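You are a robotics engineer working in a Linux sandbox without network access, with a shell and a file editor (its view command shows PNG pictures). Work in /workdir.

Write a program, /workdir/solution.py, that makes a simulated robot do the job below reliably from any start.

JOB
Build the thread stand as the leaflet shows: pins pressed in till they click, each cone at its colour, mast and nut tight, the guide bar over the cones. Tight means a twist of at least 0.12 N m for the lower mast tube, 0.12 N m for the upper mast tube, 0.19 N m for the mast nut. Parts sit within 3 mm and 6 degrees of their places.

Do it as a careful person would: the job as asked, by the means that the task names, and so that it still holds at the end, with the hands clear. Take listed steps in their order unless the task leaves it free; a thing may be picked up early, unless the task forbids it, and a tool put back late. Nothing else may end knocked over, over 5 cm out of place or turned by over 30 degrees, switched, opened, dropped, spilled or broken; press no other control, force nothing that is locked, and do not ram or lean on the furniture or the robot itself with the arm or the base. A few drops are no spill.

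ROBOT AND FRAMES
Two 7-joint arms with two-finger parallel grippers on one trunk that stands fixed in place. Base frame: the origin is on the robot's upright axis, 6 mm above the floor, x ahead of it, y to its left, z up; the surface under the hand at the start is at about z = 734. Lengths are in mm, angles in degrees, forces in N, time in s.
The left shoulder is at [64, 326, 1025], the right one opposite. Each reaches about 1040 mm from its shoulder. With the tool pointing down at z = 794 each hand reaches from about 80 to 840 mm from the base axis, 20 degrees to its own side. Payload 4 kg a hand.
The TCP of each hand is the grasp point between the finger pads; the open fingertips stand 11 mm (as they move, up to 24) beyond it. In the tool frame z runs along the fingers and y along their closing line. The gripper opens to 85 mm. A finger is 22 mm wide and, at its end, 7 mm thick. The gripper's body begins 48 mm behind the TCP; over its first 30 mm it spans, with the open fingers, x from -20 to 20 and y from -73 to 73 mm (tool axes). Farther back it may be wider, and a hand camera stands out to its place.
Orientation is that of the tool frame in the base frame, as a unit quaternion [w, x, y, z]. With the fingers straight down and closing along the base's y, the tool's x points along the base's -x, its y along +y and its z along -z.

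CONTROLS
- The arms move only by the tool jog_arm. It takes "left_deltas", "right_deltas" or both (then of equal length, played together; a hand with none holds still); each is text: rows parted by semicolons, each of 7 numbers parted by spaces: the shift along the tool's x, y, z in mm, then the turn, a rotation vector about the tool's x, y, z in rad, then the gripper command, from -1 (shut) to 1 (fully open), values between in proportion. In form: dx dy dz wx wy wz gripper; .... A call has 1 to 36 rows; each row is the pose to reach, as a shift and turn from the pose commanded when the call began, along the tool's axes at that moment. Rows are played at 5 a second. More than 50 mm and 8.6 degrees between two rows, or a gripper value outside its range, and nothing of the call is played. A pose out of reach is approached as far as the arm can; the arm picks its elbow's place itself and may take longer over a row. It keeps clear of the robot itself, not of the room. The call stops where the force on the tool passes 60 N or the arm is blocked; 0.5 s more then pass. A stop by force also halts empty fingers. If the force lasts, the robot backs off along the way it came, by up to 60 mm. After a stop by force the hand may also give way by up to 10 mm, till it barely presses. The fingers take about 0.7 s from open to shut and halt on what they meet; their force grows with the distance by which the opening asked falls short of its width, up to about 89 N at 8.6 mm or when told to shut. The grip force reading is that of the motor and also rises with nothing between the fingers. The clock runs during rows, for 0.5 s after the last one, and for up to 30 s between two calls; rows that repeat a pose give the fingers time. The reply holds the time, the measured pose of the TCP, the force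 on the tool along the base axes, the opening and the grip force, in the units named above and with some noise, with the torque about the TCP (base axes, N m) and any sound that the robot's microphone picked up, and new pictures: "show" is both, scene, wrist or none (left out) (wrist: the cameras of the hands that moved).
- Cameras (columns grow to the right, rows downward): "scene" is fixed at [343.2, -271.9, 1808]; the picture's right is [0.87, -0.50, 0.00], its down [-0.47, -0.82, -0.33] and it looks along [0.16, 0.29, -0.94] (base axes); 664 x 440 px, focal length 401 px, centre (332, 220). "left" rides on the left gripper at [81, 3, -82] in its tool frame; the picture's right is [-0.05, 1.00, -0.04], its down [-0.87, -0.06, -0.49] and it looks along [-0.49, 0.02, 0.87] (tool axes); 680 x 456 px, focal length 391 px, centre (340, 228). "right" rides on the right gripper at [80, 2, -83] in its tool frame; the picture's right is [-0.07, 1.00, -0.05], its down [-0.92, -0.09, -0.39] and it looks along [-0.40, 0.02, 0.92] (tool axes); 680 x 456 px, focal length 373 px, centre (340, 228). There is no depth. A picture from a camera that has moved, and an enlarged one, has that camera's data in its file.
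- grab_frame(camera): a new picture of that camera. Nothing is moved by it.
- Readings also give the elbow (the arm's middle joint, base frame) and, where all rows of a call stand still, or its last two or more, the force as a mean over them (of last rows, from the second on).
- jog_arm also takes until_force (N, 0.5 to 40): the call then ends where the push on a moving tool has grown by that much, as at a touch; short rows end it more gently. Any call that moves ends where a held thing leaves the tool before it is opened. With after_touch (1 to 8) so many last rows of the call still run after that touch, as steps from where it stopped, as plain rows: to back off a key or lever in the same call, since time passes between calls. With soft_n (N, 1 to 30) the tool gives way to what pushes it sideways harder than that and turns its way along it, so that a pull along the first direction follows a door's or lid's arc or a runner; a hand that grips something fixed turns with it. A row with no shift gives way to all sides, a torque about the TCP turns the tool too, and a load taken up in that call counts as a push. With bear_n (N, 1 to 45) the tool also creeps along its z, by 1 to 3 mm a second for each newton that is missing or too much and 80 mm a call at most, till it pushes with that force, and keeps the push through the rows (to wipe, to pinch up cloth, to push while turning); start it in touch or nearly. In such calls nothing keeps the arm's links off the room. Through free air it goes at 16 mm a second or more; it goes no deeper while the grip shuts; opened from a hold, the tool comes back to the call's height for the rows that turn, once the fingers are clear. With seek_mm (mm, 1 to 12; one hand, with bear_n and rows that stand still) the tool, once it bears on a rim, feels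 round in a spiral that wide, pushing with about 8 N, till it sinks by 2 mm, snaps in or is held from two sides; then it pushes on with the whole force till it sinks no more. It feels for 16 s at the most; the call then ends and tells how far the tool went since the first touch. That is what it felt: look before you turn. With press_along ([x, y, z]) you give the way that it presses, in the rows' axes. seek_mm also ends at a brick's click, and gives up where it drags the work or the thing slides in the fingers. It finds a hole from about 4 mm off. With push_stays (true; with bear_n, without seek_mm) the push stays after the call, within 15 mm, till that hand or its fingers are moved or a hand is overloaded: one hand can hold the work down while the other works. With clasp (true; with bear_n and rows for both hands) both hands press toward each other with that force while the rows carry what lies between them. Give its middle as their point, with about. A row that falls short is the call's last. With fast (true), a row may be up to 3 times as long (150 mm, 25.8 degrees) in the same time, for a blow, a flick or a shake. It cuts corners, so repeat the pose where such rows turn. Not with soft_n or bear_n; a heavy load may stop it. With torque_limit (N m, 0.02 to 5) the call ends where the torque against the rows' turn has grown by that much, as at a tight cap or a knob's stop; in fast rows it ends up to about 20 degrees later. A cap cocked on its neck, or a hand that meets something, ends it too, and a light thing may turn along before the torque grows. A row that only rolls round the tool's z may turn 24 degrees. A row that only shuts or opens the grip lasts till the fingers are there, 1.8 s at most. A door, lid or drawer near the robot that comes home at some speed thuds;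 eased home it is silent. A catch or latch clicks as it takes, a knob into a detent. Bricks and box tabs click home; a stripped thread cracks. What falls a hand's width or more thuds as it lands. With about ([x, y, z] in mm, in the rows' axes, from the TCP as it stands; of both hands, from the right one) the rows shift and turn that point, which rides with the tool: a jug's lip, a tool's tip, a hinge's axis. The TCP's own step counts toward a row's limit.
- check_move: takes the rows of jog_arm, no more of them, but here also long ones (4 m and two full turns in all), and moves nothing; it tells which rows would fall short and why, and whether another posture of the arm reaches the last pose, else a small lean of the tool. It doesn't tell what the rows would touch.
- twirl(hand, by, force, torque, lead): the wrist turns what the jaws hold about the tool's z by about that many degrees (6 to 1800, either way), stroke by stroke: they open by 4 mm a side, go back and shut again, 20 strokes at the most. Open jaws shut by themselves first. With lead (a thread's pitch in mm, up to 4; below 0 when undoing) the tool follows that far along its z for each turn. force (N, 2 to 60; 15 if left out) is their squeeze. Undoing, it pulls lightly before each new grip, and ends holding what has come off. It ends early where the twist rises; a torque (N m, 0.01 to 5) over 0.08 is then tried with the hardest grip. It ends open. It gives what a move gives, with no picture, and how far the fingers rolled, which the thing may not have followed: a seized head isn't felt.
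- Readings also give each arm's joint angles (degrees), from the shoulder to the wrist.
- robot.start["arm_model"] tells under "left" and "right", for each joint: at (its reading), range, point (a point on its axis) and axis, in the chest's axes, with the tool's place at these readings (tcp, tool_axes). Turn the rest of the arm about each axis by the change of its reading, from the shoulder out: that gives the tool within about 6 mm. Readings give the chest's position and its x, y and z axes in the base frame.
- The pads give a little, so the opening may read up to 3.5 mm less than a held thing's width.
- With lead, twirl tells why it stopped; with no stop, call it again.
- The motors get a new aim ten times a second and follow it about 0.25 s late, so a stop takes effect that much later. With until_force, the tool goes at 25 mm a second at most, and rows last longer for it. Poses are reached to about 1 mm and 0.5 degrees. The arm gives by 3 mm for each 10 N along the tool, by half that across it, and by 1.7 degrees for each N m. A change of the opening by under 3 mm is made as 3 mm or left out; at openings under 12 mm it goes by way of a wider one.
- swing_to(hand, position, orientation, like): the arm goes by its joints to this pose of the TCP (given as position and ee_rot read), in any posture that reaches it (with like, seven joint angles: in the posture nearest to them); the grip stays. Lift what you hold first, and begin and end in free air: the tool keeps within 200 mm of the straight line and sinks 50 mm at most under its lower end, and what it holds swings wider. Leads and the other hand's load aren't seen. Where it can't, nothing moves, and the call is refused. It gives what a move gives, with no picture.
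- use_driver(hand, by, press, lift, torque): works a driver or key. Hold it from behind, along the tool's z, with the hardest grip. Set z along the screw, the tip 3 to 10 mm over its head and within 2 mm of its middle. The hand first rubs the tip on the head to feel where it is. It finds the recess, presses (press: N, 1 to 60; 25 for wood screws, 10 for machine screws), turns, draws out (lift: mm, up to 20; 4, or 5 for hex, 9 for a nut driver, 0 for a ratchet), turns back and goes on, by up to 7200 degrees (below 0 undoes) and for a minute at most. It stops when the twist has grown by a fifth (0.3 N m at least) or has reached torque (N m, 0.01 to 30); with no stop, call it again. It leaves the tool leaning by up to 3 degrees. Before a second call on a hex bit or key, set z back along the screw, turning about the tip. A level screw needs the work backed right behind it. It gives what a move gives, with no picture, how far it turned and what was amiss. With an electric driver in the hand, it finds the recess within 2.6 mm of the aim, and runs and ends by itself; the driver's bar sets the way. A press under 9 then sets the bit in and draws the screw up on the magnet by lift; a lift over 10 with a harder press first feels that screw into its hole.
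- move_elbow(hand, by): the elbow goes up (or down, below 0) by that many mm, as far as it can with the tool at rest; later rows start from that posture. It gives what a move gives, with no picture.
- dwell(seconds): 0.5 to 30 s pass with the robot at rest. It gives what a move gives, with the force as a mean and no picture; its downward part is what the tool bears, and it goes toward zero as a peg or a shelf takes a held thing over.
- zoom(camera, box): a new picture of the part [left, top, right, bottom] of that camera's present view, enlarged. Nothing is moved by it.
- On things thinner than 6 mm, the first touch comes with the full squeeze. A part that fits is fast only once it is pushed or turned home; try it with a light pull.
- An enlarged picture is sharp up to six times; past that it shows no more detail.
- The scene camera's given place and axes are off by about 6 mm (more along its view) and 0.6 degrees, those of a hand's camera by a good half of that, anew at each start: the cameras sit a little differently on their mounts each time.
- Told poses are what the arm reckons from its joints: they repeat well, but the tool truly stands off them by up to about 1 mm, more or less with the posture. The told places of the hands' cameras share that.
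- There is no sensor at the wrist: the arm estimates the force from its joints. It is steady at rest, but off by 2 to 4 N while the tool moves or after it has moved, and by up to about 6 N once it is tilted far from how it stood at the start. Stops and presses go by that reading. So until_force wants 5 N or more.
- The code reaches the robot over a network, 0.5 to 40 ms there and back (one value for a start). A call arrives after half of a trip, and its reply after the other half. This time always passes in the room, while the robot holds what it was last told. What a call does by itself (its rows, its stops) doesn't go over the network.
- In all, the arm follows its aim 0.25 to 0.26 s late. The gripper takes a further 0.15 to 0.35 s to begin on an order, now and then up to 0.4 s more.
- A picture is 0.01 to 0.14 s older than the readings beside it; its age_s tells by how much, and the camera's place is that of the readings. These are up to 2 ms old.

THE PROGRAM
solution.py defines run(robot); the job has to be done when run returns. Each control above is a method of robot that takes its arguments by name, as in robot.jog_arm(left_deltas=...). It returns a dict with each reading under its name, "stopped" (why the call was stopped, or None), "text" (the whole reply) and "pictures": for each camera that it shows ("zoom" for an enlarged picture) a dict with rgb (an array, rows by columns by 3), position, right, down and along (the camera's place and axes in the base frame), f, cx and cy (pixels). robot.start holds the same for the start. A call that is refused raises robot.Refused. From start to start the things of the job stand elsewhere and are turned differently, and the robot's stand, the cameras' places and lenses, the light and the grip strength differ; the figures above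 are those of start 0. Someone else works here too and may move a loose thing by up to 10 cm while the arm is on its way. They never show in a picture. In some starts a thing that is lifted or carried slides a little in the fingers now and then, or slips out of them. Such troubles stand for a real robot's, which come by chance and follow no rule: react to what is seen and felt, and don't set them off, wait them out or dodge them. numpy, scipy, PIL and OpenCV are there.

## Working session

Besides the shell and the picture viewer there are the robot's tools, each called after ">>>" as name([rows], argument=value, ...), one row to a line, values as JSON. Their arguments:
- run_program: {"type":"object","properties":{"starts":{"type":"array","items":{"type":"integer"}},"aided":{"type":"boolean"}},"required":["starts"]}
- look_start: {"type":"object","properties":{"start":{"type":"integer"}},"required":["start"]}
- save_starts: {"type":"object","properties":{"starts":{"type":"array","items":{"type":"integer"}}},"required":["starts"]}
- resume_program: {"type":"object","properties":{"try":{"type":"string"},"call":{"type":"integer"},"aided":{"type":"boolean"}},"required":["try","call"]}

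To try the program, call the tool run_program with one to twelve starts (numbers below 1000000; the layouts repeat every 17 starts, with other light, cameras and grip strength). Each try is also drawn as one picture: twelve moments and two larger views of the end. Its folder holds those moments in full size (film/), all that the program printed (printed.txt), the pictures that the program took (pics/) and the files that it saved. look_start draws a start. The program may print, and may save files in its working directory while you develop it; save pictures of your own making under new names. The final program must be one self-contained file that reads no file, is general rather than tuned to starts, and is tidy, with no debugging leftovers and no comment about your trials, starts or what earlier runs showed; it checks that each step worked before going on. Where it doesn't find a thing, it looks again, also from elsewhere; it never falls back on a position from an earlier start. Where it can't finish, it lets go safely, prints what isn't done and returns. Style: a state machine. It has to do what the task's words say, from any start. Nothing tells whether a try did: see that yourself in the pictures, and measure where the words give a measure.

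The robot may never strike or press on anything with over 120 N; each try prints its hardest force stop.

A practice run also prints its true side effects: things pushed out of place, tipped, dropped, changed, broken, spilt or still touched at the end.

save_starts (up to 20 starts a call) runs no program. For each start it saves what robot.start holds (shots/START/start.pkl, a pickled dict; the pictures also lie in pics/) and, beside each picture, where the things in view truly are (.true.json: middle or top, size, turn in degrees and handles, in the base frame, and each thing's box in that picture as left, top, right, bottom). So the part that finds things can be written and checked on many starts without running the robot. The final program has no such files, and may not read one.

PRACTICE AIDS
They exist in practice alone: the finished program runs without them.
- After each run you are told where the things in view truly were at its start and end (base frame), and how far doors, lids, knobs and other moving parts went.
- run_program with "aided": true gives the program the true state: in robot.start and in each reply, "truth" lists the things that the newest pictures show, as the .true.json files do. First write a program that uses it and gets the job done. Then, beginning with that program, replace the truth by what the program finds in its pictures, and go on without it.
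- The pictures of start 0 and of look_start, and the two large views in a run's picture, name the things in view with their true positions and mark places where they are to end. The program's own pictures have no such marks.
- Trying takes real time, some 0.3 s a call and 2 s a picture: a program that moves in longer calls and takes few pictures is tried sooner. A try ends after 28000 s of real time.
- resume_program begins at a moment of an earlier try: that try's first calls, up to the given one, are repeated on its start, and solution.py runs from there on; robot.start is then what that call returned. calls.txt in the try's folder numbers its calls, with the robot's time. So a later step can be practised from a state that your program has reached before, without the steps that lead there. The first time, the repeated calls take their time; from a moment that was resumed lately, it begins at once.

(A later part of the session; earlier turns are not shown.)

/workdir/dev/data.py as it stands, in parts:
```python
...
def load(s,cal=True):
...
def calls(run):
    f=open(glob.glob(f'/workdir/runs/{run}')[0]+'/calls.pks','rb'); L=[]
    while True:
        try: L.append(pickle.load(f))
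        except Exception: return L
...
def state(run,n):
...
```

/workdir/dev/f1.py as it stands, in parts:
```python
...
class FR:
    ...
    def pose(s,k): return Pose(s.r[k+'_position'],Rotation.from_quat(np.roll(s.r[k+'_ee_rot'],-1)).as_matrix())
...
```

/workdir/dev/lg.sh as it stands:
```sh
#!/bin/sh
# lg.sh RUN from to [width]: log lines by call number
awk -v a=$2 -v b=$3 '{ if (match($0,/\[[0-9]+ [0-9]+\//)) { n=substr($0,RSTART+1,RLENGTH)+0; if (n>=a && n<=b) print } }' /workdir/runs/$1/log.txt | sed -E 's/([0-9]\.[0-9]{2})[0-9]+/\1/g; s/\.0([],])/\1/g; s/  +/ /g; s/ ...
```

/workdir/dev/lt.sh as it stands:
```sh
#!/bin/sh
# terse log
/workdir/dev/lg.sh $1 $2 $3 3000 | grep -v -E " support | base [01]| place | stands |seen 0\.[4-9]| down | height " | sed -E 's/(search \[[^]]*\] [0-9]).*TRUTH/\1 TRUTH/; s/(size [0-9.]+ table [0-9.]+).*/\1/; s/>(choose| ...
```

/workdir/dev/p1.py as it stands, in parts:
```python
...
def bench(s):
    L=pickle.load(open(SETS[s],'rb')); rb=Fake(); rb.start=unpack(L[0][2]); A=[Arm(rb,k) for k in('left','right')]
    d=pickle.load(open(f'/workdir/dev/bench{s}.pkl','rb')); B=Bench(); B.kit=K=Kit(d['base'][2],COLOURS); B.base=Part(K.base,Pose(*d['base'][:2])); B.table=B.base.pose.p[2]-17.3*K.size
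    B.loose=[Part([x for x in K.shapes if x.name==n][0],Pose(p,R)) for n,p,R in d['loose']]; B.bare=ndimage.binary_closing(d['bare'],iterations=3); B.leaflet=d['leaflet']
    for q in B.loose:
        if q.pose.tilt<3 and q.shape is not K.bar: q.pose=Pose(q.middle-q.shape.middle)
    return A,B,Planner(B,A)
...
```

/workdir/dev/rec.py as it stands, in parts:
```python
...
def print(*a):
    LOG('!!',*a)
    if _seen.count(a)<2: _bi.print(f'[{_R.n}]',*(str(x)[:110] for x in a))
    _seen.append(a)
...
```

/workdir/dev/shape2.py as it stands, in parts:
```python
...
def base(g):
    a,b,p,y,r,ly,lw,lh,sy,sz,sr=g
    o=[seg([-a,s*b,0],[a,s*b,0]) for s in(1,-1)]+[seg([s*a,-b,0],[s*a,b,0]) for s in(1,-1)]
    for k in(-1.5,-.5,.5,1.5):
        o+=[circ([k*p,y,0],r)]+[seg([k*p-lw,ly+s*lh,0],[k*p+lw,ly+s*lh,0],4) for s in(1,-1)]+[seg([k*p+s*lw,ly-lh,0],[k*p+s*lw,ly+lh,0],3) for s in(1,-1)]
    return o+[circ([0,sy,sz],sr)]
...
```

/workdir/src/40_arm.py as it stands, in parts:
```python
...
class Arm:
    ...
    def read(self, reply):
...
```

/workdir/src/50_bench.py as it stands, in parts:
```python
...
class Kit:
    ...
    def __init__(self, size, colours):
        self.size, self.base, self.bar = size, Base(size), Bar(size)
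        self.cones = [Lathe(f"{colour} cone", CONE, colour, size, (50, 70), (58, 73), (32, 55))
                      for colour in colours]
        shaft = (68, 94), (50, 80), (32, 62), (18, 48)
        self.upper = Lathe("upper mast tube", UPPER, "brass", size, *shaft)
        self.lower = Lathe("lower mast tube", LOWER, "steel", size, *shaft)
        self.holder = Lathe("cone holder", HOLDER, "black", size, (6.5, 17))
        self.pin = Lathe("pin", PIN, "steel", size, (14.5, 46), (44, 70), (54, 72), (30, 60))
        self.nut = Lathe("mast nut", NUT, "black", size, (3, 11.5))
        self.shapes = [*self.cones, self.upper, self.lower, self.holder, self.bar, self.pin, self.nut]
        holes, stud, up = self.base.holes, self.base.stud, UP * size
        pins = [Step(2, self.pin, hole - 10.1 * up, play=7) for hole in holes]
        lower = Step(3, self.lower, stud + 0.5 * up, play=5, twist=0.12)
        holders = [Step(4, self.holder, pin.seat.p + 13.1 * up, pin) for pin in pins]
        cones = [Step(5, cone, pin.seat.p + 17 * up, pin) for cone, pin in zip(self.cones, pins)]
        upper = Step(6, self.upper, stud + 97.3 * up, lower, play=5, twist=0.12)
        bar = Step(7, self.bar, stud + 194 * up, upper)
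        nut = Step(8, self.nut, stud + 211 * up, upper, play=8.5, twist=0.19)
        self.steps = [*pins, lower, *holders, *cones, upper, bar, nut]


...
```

```bash
cd /workdir && for s in 137 138 149 150; do echo == $s; dev/lt.sh 024_start$s 0 1100 150 | grep -E "#77 size|VERIFY (lower|upper|guide|mast)|tighten|twirl|BAR" | sed -E 's/^.*#([0-9]+) /\1 /; s/the twist at the wrist rose to the torque asked for/ROSE/; s/(twirl.*) \[.*/\1/; s/tighten ([0-9.]+) \[[^,]*,[^,]*, ([^]]*)\] (None|stopped).*/t \1 \2 \3/; s/ mast tube//; s/VERIFY //' | tr '\n' '|' | cut -c1-1300; echo; done; grep -h -o -E "size [0-9.]+ table [0-9.]+" runs/024_start149/log.txt | head -2; python3 - <<'E'
exec(open('/workdir/dev/data.py').read())
for r in sorted(glob.glob('/workdir/runs/02[1-4]*')):
    r=r.split('/')[-1]; n=int(sorted(glob.glob(f'/workdir/runs/{r}/state*'))[0].split('state')[1][:4])
    try: b=state(r,n)
    except Exception as e: continue
    f=open(f'/workdir/runs/{r}/calls.pks','rb'); T=pickle.load(f)[2]['truth']; g=lambda k:[x for x in T if k in x['name']][0]
    print(r,'%.3f'%b.bench.kit.size,'base',g('stand base')['size'],'upper',g('upper mast')['size'][2],'top err %.1f'%(b.bench.base.pose.p[2]-g('stand base')['centre'][2]),'ratio %.1f'%(g('stand base')['size'][0]/b.bench.kit.size))
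E
```

```text
== 137
77 size 0.97 table 730.47|211 twirl 1030.00 6 None|212 twirl 245.00 4 ROSE|213 twirl 2.00 2 ROSE|215 t 4.46 0 stopped|219 lower 0.64 [ 0.2 -0.1 0.1] 0.26 0.11 True|604 upper 0.63 [ 0.7 -1.1 4. ] 0.07 169.18 False|610 twirl 1030.00 6 None|611 twirl 245.00 4 ROSE|612 twirl 2.00 2 ROSE|614 t 2.97 0.15 stopped|618 upper 0.64 [ 0.4 -0.3 -0.1] 0.39 0.15 True|659 guide bar 0.54 [-0.5 -0.6 0.6] 0.78 0.77 True|661 BAR 0.66 0.90 3.58 [-0.2 -0.1 0.4]|752 twirl 820.00 6 None|753 twirl 720.00 5 None|754 twirl 450.00 5 ROSE|755 twirl 2.00 2 ROSE|757 t 7.84 0.21 stopped|761 mast nut 0.64 [ 0.1 -1. -0. ] 0.16 0.14 True|763 BAR 0.52 1.35 1.54 [ 0.2 -0.9 0.4]|

== 138
579 twirl 850.00 6 None|580 twirl 69.00 3 ROSE|581 twirl 1.00 2 ROSE|583 t 9.18 0.16 None|584 t 9.74 0.08 None|585 t 9.65 0.09 None|589 lower 0.65 [0. 0.1 0. ] 0.35 -0.02 True|910 twirl 790.00 5 None|911 twirl 144.00 3 ROSE|912 twirl 2.00 2 ROSE|914 t 9.25 0.13 None|915 t 9.52 0.11 None|916 t 9.62 0.11 None|920 upper 0.60 [ 0. -0. 0.4] 0.22 -0.07 True|1016 guide bar 0.64 [-0.2 -0.1 -1.2] 2.63 1.32 True|1018 BAR 0.72 1.27 3.82 [-0.3 0.5 1. ]|1051 twirl 1000.00 6 None|1052 twirl 710.00 5 None|1053 twirl 219.00 4 ROSE|1054 twirl 1.00 2 ROSE|1056 t 9.04 0.27 None|1057 t 9.16 0.35 None|1058 t 9.58 0.43 None|1062 mast nut 0.59 [ 0.1 -0.7 1.1] 0.12 -0.01 True|1064 BAR 0.58 0.51 0.99 [-0.1 -0.8 0.6]|

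== 149
233 lower 0.58 [-0.1 -0. 3.5] 0.29 50.04 False|241 twirl 980.00 6 None|242 twirl 69.00 3 ROSE|243 twirl 2.00 2 ROSE|245 t 9.25 0.2 None|246 t 9.77 0.19 None|247 t 9.87 0.14 None|251 lower 0.64 [0.1 0.1 0. ] 0.18 0.00 True|661 upper 0.58 [-0.1 -0.2 2.9] 0.38 -19.69 False|667 twirl 1020.00 6 None|668 twirl 22.00 2 ROSE|670 t 9.02 0.03 None|671 t 9.75 0.04 None|672 t 9.41 0.09 None|676 upper 0.64 [ 0.1 -0.2 0.2] 0.23 -0.03 True|713 guide bar 0.52 [-0.1 -0.4 -1.4] 1.46 0.18 True|715 BAR 0.61 0.12 3.67 [-0.3 -0. 0.7]|756 mast nut 0.52 [ 0.2 -0.5 1.7] 0.15 -50.06 False|758 BAR 0.43 -0.14 3.41 [ 1. -0. -0.1]|767 twirl 970.00 6 None|768 twirl 305.00 3 None|770 t 9.81 -0.05 None|771 t 9.48 -0.06 None|772 t 9.46 -0.08 None|776 mast nut 0.31 [-0.6 -0.2 -2. ] 0.24 -0.01 False|778 BAR 0.51 -0.11 0.60 [ 0.2 0. -2.2]|784 twirl 545.00 6 ROSE|785 twirl 2.00 2 ROSE|787 t 8.88 0.27 None|788 t 9.08 0.47 None|789 t 9.51 0.67 None|793 mast nut 0.48 [-0.1 -1.1 -3.9] 0.16 -0.06 True|

== 150
77 size 1.01 table 748.86|249 lower 0.57 [ 0. -0.3 3.7] 0.21 90.21 False|257 twirl 980.00 6 None|258 twirl 71.00 3 ROSE|259 twirl 2.00 2 ROSE|261 t 9.09 0.33 None|262 t 9.40 0.31 None|263 t 9.72 0.31 None|267 lower 0.58 [ 0.1 0.1 -0.1] 0.16 -0.00 True|

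size 0.98 table 744.50
size 0.98 table 743.06
021_start121 1.007 base [262.0, 101.0, 27.0] upper 123.0 top err 3.4 ratio 260.2
021_start129 0.963 base [252.0, 97.0, 26.0] upper 118.0 top err 3.6 ratio 261.7
021_start130 0.957 base [250.0, 96.0, 26.0] upper 117.0 top err 4.2 ratio 261.1
021_start135 0.974 base [255.0, 98.0, 26.0] upper 120.0 top err 3.8 ratio 261.9
022_start121 1.006 base [262.0, 101.0, 27.0] upper 123.0 top err 3.2 ratio 260.4
022_start124 1.010 base [264.0, 102.0, 27.0] upper 124.0 top err 3.3 ratio 261.4
022_start130 0.957 base [250.0, 96.0, 26.0] upper 117.0 top err 4.7 ratio 261.1
022_start140 0.970 base [254.0, 98.0, 26.0] upper 119.0 top err 3.3 ratio 261.8
023_start124 1.010 base [264.0, 102.0, 27.0] upper 124.0 top err 3.6 ratio 261.3
023_start129 0.964 base [252.0, 97.0, 26.0] upper 118.0 top err 3.9 ratio 261.5
023_start130 0.957 base [250.0, 96.0, 26.0] upper 117.0 top err 4.1 ratio 261.2
023_start140 0.971 base [254.0, 98.0, 26.0] upper 119.0 top err 2.9 ratio 261.6
024_start137 0.971 base [253.0, 98.0, 26.0] upper 119.0 top err 4.2 ratio 260.7
024_start138 1.004 base [262.0, 101.0, 27.0] upper 123.0 top err 3.1 ratio 260.9
024_start149 0.978 base [256.0, 99.0, 27.0] upper 120.0 top err 3.8 ratio 261.8
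024_start150 1.015 base [265.0, 102.0, 28.0] upper 125.0 top err 3.7 ratio 261.1
```

```bash
cd /workdir && wc -l src/*.py && ls
```

```text
  102 src/10_geometry.py
  176 src/20_shapes.py
  179 src/30_vision.py
  231 src/35_finding.py
  196 src/40_arm.py
  295 src/50_bench.py
  257 src/60_planning.py
  521 src/70_builder.py
 1957 total
dev
pics
runs
shots
solution.py
src
start0
v
```

```bash
cd /workdir && cat src/70_builder.py
```

```text
# ----------------------------------------------------------- state machine

MOST_STATES, MOST_TRIES, MOST_SETBACKS, MOST_SURVEYS = 600, 10, 30, 4


class Builder:
    """Builds the stand. Each state is a method that returns the next state."""

    def __init__(self, robot):
        self.robot = robot
        self.arms = [Arm(robot, side) for side in ("left", "right")]
        self.bench = Bench()
        self.planner = Planner(self.bench, self.arms)
        self.step = self.grasp = self.stage = self.place = self.placed = self.spot = None
        self.fast = False
        self.setbacks = self.surveys = self.fumbles = self.drags = self.swivels = 0

    def run(self):
        state = self.begin
        for _ in range(MOST_STATES):
            if state == self.finish or self.setbacks > MOST_SETBACKS:
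                break
            try:
                LOG('>', state.__name__)
                state = state()
            except (Setback, self.robot.Refused) as setback:
                print(f"Setback: {setback}")
                self.setbacks += 1
                state = self.recover
        self.finish()

    # Moving and looking

    def other(self, arm):
        return self.arms[arm is self.arms[0]]

    def post_watcher(self, watcher, way=()):
        """Puts an arm out of the other arm's way; if it can be, where it looks at the stand."""
        planner, worker = self.planner, self.other(watcher)
        way = [worker.pose, *way]
        stand = self.bench.base.middle + UP * 130 if self.bench.base else np.array([650, 0, 850])
        watcher.opening = 0 if watcher.load else OPEN
        for aside in (0, 200, 400, 600):
            target = stand + aside * heading(WATCH_YAW * watcher.sign)
            if (watcher.watched is not None and norm(watcher.watched - target) < 40
                    and planner.apart(watcher, watcher.pose, worker, way)):
                return
            for pose in planner.viewpoints(watcher, target, WATCH_YAW * watcher.sign, 63, 500):
                if planner.apart(watcher, pose, worker, way):
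                    stops = next(planner.routes(watcher, pose), None)
                    if stops and watcher.can_follow(watcher.course([watcher.pose, *stops])):
                        watcher.move(*stops, brisk=not watcher.load)
                        if watcher.twisted:
                            watcher.unfold(pose)
                        watcher.watched = target
                        return
        raise Setback(f"the {watcher.side} arm can't make way")

    def go(self, arm, goal, then=None):
        """Moves a hand to a goal, provided that it can go on to the pose then."""
        opening, arm.watched = arm.opening, None
        if arm.twisted:
            with contextlib.suppress(Setback, self.robot.Refused):
                self.post_watcher(arm)
        arm.opening, arm.watched = opening, None
        self.planner.failed.append(then or goal)
        for stops in itertools.islice(self.planner.routes(arm, goal), 2):
            way = arm.course([arm.pose, *stops, then or goal])
            self.post_watcher(self.other(arm), way)
            if arm.can_follow(way):
                self.planner.failed.pop()
                return arm.move(*stops, brisk=not (arm.load or then))
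        raise Setback(f"the {arm.side} arm finds no way")

    def look_from(self, arm, sights, extent=None):
        """Pictures for those of the sights (target, yaw, slant, distance) that the arm gets to."""
        views = []
        arm.opening = 0 if arm.load else OPEN
        for sight in sights:
            for pose in itertools.islice(self.planner.viewpoints(arm, *sight), 0, 9, 4):
                with contextlib.suppress(Setback):
                    self.go(arm, pose)
                    views.append(arm.snap(sight[0], extent))
                    break
        return views

    def look_round(self, target, extent=None):
        """Pictures of a point from several sides."""
        views = []
        for arm in sorted(self.arms, key=lambda arm: (bool(arm.load), norm(target - arm.shoulder))):
            if len(views) < 4:
                spins = np.array([-130, -45, 45, 130]) * (1 if arm.sign * arm.joints[6] > 0 else -1)
                views += self.look_from(arm, [(target, azimuth(target - arm.shoulder) + spin, 27, 310)
                                              for spin in spins], extent)
        return views

    def look_at_seat(self, part):
        """Looks with both hands at a part near its seat. Returns the pictures and the seat."""
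        bench, step, arm = self.bench, self.step, self.arm
        self.post_watcher(self.other(arm))
        near = arm.snap()
        far = self.other(arm).snap((part.middle + bench.seat(step).p) / 2, 90)
        far.blank(arm.pose, hand_boxes(arm.width))
        screens = [part, *bench.parts()]
        base = fit(bench.base, [near], (6, 4, 2, 1, 1), (2, 2, 0), (0, 0, 2), screens=screens)
        if base.score > SURE:
            bench.base = base
        seat, support = bench.seat(step), bench.base
        if step.onto:
            support = Part(step.onto.shape, bench.seat(step.onto))
            screens = [other for other in screens if norm(other.pose.p - support.pose.p) > 1]
            seen = fit(support, [near], (2, 1, 0.7), (0.5, 0.5, 0), screens=screens)
            if seen.score > LIKELY:
                seat, support = seat.shifted(seen.middle - support.middle), seen
            LOG('support', seen.score, seen.pose.p-bench.seat(step.onto).p)
        anchor = max((fit(thing, [far], (4, 2, 1, 0.7), (2, 2, 2), screens=screens)
                      for thing in (support, bench.base)), key=lambda thing: min(thing.score, 0.3))
        LOG('base', base.score, base.pose.p, 'anchor', anchor.shape.name, anchor.score, anchor.middle-(support if anchor.shape is support.shape else bench.base).middle)
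        if anchor.score > LIKELY:
            known = support if anchor.shape is support.shape else bench.base
            far.camera = far.camera.shifted(known.middle - anchor.middle)
        elif base.score < SURE:
            SHOW([near, far], [part, support, bench.base])
            bench.base.score = 0
            raise Setback("the base is not where it was")
        return [near, far], seat

    def missed(self, part, how):
        """Forgets a part that could not be taken, so that it is looked for anew."""
        self.bench.loose.remove(part)
        self.spot = part.middle
        if self.grasp:
            self.planner.failed.append(self.grasp.pose)
        if part.score < 0.28:
            self.bench.doubted.append(part)
        return Setback(f"the {part.shape.name} {how}")

    # States

    def begin(self):
        """Brings each arm to its own side, with its elbow up."""
        for arm in self.arms[::-1]:
            pose = arm.viewpoint(*self.tour(arm)[0])
            if arm.joints[1] < 0:
                arm.unfold(pose)
            else:
                arm.move(pose, brisk=True)
        return self.survey

    def tour(self, arm):
        """Sights that cover an arm's side of the table; they differ from survey to survey."""
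        sights = [(np.array([830, 0, 830]), yaw * arm.sign, 55, 560) for yaw in (145, 122)]
        row = (500, 280, 60) if arm.sign > 0 else (-580, -320, -60)
        for k, spin in enumerate((130, 0, -130)):
            for y in row[::(-1) ** k]:
                target = np.array([570, y, 745]) + 50 * bool(self.surveys) * heading(130.0 * self.surveys)
                sights.append((target, azimuth(target - arm.shoulder) + spin * arm.sign, 25, 370))
        return sights

    def survey(self):
        """Looks over the whole table for the base and the parts."""
        bench, first = self.bench, not self.bench.base
        views = [view for arm in self.arms for view in self.look_from(arm, self.tour(arm))]
        self.surveys += 1
        if first:
            bench.leaflet = find_leaflet(calibrate(self.arms, views), bench.table)
        bench.find_base(views)
        if first:
            refine_calibration(self.arms, views, [bench.base])
        if self.surveys == MOST_SURVEYS - 1:
            bench.doubted = []
        bench.check_parts(views, bench.loose)
        bench.find_parts(views, anywhere=not self.step or self.surveys == MOST_SURVEYS)
        if first:
            refine_calibration(self.arms, views, [bench.base, *bench.loose])
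            bench.check_parts(views, bench.loose)
        bench.map_table(views)
        LOG('size', bench.kit.size, 'table', bench.table, bench.base.pose.p, bench.base.pose.tilt, len(views), [(p.shape.name, p.middle.round().tolist(), round(float(p.score),2), round(p.pose.tilt)) for p in bench.loose])
        return self.inspect

    def inspect(self):
        """Looks closely at what may be a missing part. While one is missing, it surveys anew."""
        bench = self.bench
        for suspect in filter(bench.has_room, bench.suspects):
            bench.check_suspect(self.look_round(suspect.middle, 35 + suspect.extent), suspect)
        if not any(map(bench.missing, bench.kit.shapes)):
            self.surveys = 0
        elif self.surveys < MOST_SURVEYS:
            return self.survey
        return self.choose

    def choose(self):
        """Picks the leaflet's next step, a part for it, and the way to take that part."""
        bench, planner = self.bench, self.planner
        if not bench.due():
            return self.finish
        if planner.shortfall(bench.base.pose) > -4 and self.drags < 6 and not bench.mounted():
            return self.fetch_base
        self.step = step = max(bench.due(), key=lambda step: (
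            bench.urgency(step), norm(bench.seat(step).p - self.arms[step.number % 2].shoulder)))
        step.tries += 1
        parts = [part for part in bench.loose if part.shape is step.shape]
        if step.tries > MOST_TRIES or not parts:
            return self.finish
        parts = [part for part in parts if bench.urgency(step, [part]) == bench.urgency(step)]
        self.stage, self.fumbles = None, 0
        if bench.on_seat(parts[0], step):
            self.grasp = cheapest(planner.grasps(parts[0], [0]) or planner.grasps(parts[0]))
        else:
            self.grasp = planner.transfer(sum(map(planner.grasps, parts), []), bench.seat(step))
            if not self.grasp:
                self.grasp, self.stage = planner.way_round(parts[0], bench.seat(step))
        if not self.grasp:
            raise self.missed(parts[0], "can't be taken by either hand")
        LOG('PLAN', step.shape.name, self.grasp.arm.side, self.grasp.cost, self.grasp.pose.p, 'lean', 180-self.grasp.pose.tilt, 'urg', bench.urgency(step), 'rough' if self.grasp.rough else '', self.stage and self.stage.p)
        self.arm, self.spot = self.grasp.arm, self.grasp.part.middle
        return self.approach

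    def fetch_base(self):
        """Draws the base nearer by its stud, so that a hand can turn the nut on the mast."""
        bench = self.bench
        self.drags += 1
        grasps, pull = self.planner.grasps(bench.base), self.planner.drag()
        if not (grasps and pull):
            raise Setback("the base can't be drawn nearer")
        grasp = min(grasps, key=lambda grasp: grasp.cost - 4 * abs(grasp.pose.R[:, 1] @ unit(pull[1])))
        self.arm = arm = grasp.arm
        arm.opening = 50
        self.go(arm, grasp.pose.shifted(UP * 60), grasp.pose)
        stud = bench.base.pose.at(bench.kit.base.stud)
        self.sight_base(bench.base.pose)
        pose = grasp.pose.shifted(bench.base.pose.at(bench.kit.base.stud) - stud)
        arm.grip(grasp.width + LEEWAY)
        arm.move(pose.shifted(UP * 15))
        arm.lower(pose)
        arm.grip(0)
        bench.base.score = 0
        if abs(arm.width - grasp.width) > 3:
            raise Setback("the base's stud is not between the fingers")
        start = arm.pose
        arm.jog(arm.course([start, start.shifted(pull[1])], 6), until_force=30)
        moved = bench.base.pose.shifted((arm.pose.p - start.p) * [1, 1, 0])
        LOG('drag', pull, moved.p)
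        arm.grip(50)
        arm.move(arm.pose.shifted(UP * 90))
        self.sight_base(moved)
        return self.choose

    def sight_base(self, pose):
        """Finds the base under the hand, turned about its stud by whatever angle."""
        shape, views = self.bench.kit.base, [self.arm.snap()]
        base = likeliest(fit(Part(shape, pose.turned(turn(UP * angle), pose.at(shape.stud))), views,
                             (6, 4, 2, 1, 1), (3, 3, 0), (0, 0, 3)) for angle in range(-25, 26, 5))
        SHOW(views, [base])
        if base.score < SURE:
            self.bench.base.score = 0
            raise Setback("the base is not where it was")
        self.bench.base = base

    def approach(self):
        """Brings the hand over the part, and looks whether that is still there."""
        _, arm, part, pose, width, _ = self.grasp
        load = Part(part.shape, pose.inverse() * part.pose)
        arm.opening = min(width + LEEWAY, OPEN)
        self.go(arm, self.planner.above(pose, load), pose)
        view = arm.snap(part.middle, 35 + part.extent)
        seen = fit(part, [view], (3, 2, 1, 0.7, 0.7), (2, 2, 0.05), (0.02, 0.02, 1),
                   screens=self.bench.beside(part))
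        LOG('seen', seen.support, seen.score, part.score, seen.middle-part.middle); SHOW([view], [seen])
        if seen.support < LIKELY or norm(seen.middle - part.middle) > 4:
            raise self.missed(part, "is not where it was")
        self.grasp, part.pose = self.grasp._replace(pose=seen.pose * load.pose.inverse()), seen.pose
        return self.take

    def take(self):
        """Lowers the fingers round the part, for a low one down to its ground, and shuts them."""
        _, arm, part, pose, width, rough = self.grasp
        low = pose.at(corners(hand_boxes(arm.width)))[..., 2].min() < part.skin[:, 2].min() + 2
        arm.lower(pose.shifted(-UP * 2 * low))
        if norm(arm.pose.p - pose.p + UP * low) > 2.5 + low:
            raise self.missed(part, "has no room for the fingers beside it")
        hold = arm.pose.inverse() * part.pose
        LOG('down', low, arm.pose.p - pose.p) if low else 0
        arm.grip(0)
        LOG('width', arm.width, width, hold.p)
        if arm.width < 4 or not rough and abs(arm.width - width) > 2.5 + 0.1 * width:
            raise self.missed(part, "is not between the fingers")
        arm.load, arm.clicked = Part(part.shape, hold), False
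        self.bench.loose.remove(part)
        return self.fasten if self.bench.on_seat(part, self.step) else self.carry

    def carry(self):
        """Brings the part over its seat, or over the spot where it is to be put down."""
        arm, step = self.arm, self.step
        option = self.planner.placing(arm, arm.load, arm.width, self.stage or self.bench.seat(step),
                                      self.bench.obstacles(), arm.pose)
        if not option:
            raise Setback(f"the {step.shape.name} can't be put in place as it is held")
        self.place = option[1]
        LOG('place', option[0], self.place.p, 180-self.place.tilt, arm.posture(self.place.p, self.place.R))
        hover = self.place.shifted(UP * (HOVER if self.stage else HOVER + step.mouth))
        if step.number > 5 and not self.stage:
            hover = hover.shifted(-12 * heading(azimuth(hover.R[:, 0])))
        self.go(arm, hover, self.place)
        return self.put_down if self.stage else self.align

    def put_down(self):
        """Lowers the hand till the part or the fingers touch the table, and lets go."""
        arm = self.arm
        tips = arm.pose.at(corners(hand_boxes(arm.width)))[..., 2].min()
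        arm.lower(arm.pose.shifted(UP * (self.bench.table - 2 - tips)))
        LOG('put', arm.pose.p - self.place.p)
        self.spot, arm.load = arm.pose.p, None
        arm.grip(arm.width + LEEWAY)
        arm.move(arm.pose.shifted(UP * 50), step=15)
        return self.search

    def set_aside(self):
        """Finds a spot of the table for a part that can't be mounted as it is held."""
        arm, planner = self.arm, self.planner
        part, obstacles = Part(arm.load.shape, arm.pose * arm.load.pose), self.bench.obstacles()
        for tilt in [0] * bool(part.shape.slack) + [part.shape.lying_tilt, part.pose.tilt]:
            for stage in itertools.islice(planner.stages(part, tilt), 24):
                if planner.placing(arm, arm.load, arm.width, stage.pose, obstacles, arm.pose):
                    self.stage = stage.pose
                    return self.carry
        raise Setback(f"there is no spot for the {part.shape.name}")

    def align(self):
        """Measures where the seat is and, unless the hand hides it, how the part sits in the fingers."""
        def fitted(pose, reaches):
            return fit(Part(step.shape, pose), views, reaches, (2, 0.5, 2), (0.5, 3, 0.5),
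                       axes=arm.pose.R, screens=self.bench.mounted())

        arm, step, far = self.arm, self.step, (8, 6, 4, 3, 2, 1, 0.7, 0.7)
        for _ in range(3):
            part = Part(step.shape, arm.pose * arm.load.pose)
            views, seat = self.look_at_seat(part)
            fits = [fitted(part.pose, far[4:]), fitted(part.pose, far)]
            if likeliest(fits).score < 0.35:
                pivot = arm.pose.at(UP * (fingertip(arm.width) - 12))
                fits += [fitted(part.pose.turned(turn(angle * arm.pose.R[:, 1]), pivot).shifted(-UP * sag), far)
                         for angle, sag in [(0, 8), (0, 16), (0, -8), *((a, 0) for a in range(-99, 100, 11))]]
            held = likeliest(fits)
            if held.score < 0.35:
                held = fits[0] if fits[0].score > FAINT else part
            LOG('held', likeliest(fits).score, held.score, arm.pose.local(held.pose.p)-arm.load.pose.p, angle_between(held.pose.axis, part.pose.axis), 'off', held.pose.p-seat.p, arm.width); SHOW(views, [held, self.bench.base, *self.bench.mounted()])
            arm.load.pose = arm.pose.inverse() * held.pose
            if held.pose.tilt > 7:
                raise Setback(f"the {step.shape.name} has turned in the fingers")
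            R = seat.R @ held.pose.R.T if step.shape is self.bench.kit.bar else swing(held.pose.axis, seat.axis)
            self.place = arm.pose.turned(R, held.pose.p).shifted(seat.p - held.pose.p)
            if norm(held.skin - part.skin).max() < 3:
                return self.insert
            arm.move(self.place.shifted(UP * (HOVER + step.mouth)))
        raise Setback(f"the {step.shape.name} keeps shifting in the fingers")

    def insert(self):
        """Lowers the part onto its seat, and feels for the way in if it catches."""
        arm, step, place = self.arm, self.step, self.place

        def caught():
            return arm.pose.p[2] - place.p[2] > step.play + np.clip((step.mouth - step.play) * 0.6, 0.5, 3)

        arm.move(place.shifted(UP * (step.mouth + 5)), step=8)
        arm.lower(place.shifted(-6 * UP))
        LOG('height', arm.pose.p - place.p)
        if arm.pose.p[2] < place.p[2] - 4 and not arm.clicked:
            raise Setback(f"the {step.shape.name} has given way in the fingers")
        if caught():
            arm.bear(12, 4)
            LOG('BEAR', arm.pose.p - place.p)
        if caught() and step.mouth > step.play + 2:
            arm.bear(10, 3, seek_mm=2.5)
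            LOG('SEEK', arm.pose.p - place.p)
            arm.lower(Pose([*arm.pose.p[:2], place.p[2] - 4], arm.pose.R))
        if caught():
            raise Setback(f"the {step.shape.name} does not go onto its seat")
        return self.fasten

    def fasten(self):
        """Chooses what makes the part fast; a screwed part has to be held along the tool's axis."""
        kit, step, load = self.bench.kit, self.step, self.arm.load
        self.placed, self.fast = Part(step.shape, self.arm.pose * load.pose), not step.play
        if step.shape is kit.pin:
            return self.press
        if step.shape is kit.bar:
            return self.swivel
        centred = load.pose.tilt > 177.5 and norm(load.pose.at(step.shape.grips[0].high)[:2]) < 1.2
        return self.screw if step.twist and centred else self.release

    def press(self):
        """Presses a pin till it clicks. All force is used only with the fingertips on its collar."""
        arm, seat = self.arm, self.bench.seat(self.step)
        lean, lever = 180 - arm.pose.tilt, norm(arm.load.pose.p)
        firmly = lean < 20 and lever < 50 or self.bench.on_seat(self.grasp.part, self.step)
        for force in (22, 34, 45) if firmly else (22,):
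            if not arm.clicked:
                reply = arm.bear(force, 5, INWARD)
                LOG('press', force, round(lean), round(lever), reply.get('heard'), (arm.pose * arm.load.pose).p - seat.p, reply[arm.side+'_wrist_force'])
        if firmly and not arm.clicked:
            reply = arm.jog([arm.pose.shifted(-UP * depth) for depth in (1, 2, 3, 4, 5, 6, 6, 6)])
            LOG('PUSH', reply.get('heard'), (arm.pose * arm.load.pose).p - seat.p, reply[arm.side+'_wrist_force'], reply['stopped'])
        arm.bear(5, 4, INWARD)
        self.placed.pose, self.fast = seat.shifted(UP * 3 * (not arm.clicked)), firmly or arm.clicked
        return self.release

    def swivel(self):
        """Turns the guide bar about the mast till it is over the cones."""
        arm, bar = self.arm, self.placed.pose
        R = turn(UP * wrap(azimuth(self.bench.base.pose.R[:, 0]) - azimuth(bar.R[:, 0])))
        arm.move(arm.pose.turned(R, bar.p), step=2)
        self.placed.pose = bar.turned(R, bar.p)
        return self.release

    def screw(self):
        """Turns the part home and makes it tight."""
        arm, step = self.arm, self.step
        way = max(0, self.placed.pose.p[2] - self.bench.seat(step).p[2]) + 2.5
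        arm.load, self.spot = None, arm.pose.p
        self.fast = arm.run_down(way) or step.screwed
        arm.tighten()
        self.placed.pose, step.screwed = self.bench.seat(step), True
        return self.release

    def release(self):
        arm = self.arm
        arm.load, self.spot = None, arm.pose.p
        arm.grip(self.grasp.width + LEEWAY)
        arm.move(self.planner.above(arm.pose, Part(self.step.shape, arm.pose.inverse() * self.placed.pose)),
                 step=20)
        return self.verify

    def verify(self):
        """Looks whether the part is home. One that only rests on its seat is taken anew."""
        bench, step = self.bench, self.step
        views, seat = self.look_at_seat(self.placed)
        part = fit(self.placed, views, (4, 3, 2, 1, 0.7, 0.7), (1, 1, 2), (1, 1, 2),
                   screens=bench.beside(self.placed))
        error = seat.inverse() * part.pose
        LOG('VERIFY', step.shape.name, part.score, error.p, error.tilt, azimuth(error.R[:, 0]), self.fast); SHOW(views, [part])
        if part.score < 0.2 or not bench.on_seat(part, step):
            raise Setback(f"the {step.shape.name} is not on its seat")
        unheard = step.shape is bench.kit.pin and not self.arm.clicked
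        step.done = self.fast and error.p[2] < (1.2 if unheard else 2.6)
        if not step.done:
            bench.loose.append(part)
        return self.check_bar if step.number >= 7 else self.choose

    def check_bar(self):
        """Looks whether the guide bar is over the cones. If not, it is to be set right anew."""
        bench, (step, nut) = self.bench, self.bench.kit.steps[-2:]
        near, far = self.arm.snap(), self.other(self.arm).snap(bench.seat(step).at(step.shape.middle), 130)
        far.blank(self.arm.pose, hand_boxes(self.arm.width))
        seat = bench.seat(step)
        bar = likeliest(fit(Part(step.shape, seat.turned(turn(UP * angle), seat.p)), [near, far],
                            (5, 3, 2, 1, 1), (1, 1, 1), (2, 2, 3)) for angle in range(-60, 21, 5))
        askew = azimuth(seat.R.T @ bar.pose.R[:, 0])
        LOG('BAR', bar.score, askew, bar.pose.tilt, seat.local(bar.pose.p)); SHOW([near, far], [bar])
        if step.done and bar.score > LIKELY and abs(askew) > (3 if nut.done else 1.3) + 0.5 * self.swivels:
            bench.loose += [bar, self.placed] if nut.done else [bar]
            step.done = nut.done = False
            self.swivels += 1
        return self.choose

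    def recover(self):
        """Goes on from whatever a setback has left."""
        arm, bench = self.arm, self.bench
        if not bench.base:
            return self.survey if self.surveys < MOST_SURVEYS else self.finish
        if arm.load:
            arm.grip(0)
            if arm.width < 4:
                arm.load, self.spot = None, arm.pose.p
        if not arm.load and arm.opening == 0:
            arm.grip(arm.width + LEEWAY)
        if not bench.base.score:
            return self.find_base
        if arm.load:
            self.fumbles += 1
            return self.carry if self.fumbles < 3 else self.set_aside if self.fumbles < 7 else self.finish
        return self.choose if self.spot is None else self.search

    def find_base(self):
        self.bench.find_base(self.look_round(self.bench.base.middle))
        return self.recover

    def search(self):
        """Looks again round the spot where a part was lost or put down."""
        bench, spot = self.bench, np.r_[self.spot[:2], self.bench.table + 20]
        views = self.look_round(spot)
        bench.check_parts(views, [part for part in bench.loose if norm((part.middle - spot)[:2]) < 110])
        bench.find_parts(views, around=spot)
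        LOG('search', spot, len(views), [(p.shape.name, p.middle.round().tolist(), round(float(p.score),2), round(p.pose.tilt)) for p in bench.loose if norm(p.middle-spot)<230]); SHOW(views, bench.loose + bench.suspects[:1])
        return self.inspect

    def let_go(self):
        """Puts down what is still held: on bare table if it can be, else on what is under it."""
        with contextlib.suppress(Setback):
            self.set_aside()()
        for _ in range(2):
            self.arm.lower(self.arm.pose.shifted(-100 * UP))
        self.put_down()

    def finish(self):
        """Takes the hands clear, and tells what is not done."""
        with contextlib.suppress(Setback, self.robot.Refused):
            if self.arm.load:
                self.let_go()
        for arm in (self.arm, self.other(self.arm)):
            with contextlib.suppress(Setback, self.robot.Refused):
                self.post_watcher(arm)
        kit = self.bench.kit
        undone = [step.shape.name for step in kit.steps if not step.done] if kit else ["the whole job"]
        print(f"Not done: {', '.join(undone)}." if undone else "The thread stand is built.")


def run(robot):
    Builder(robot).run()
```

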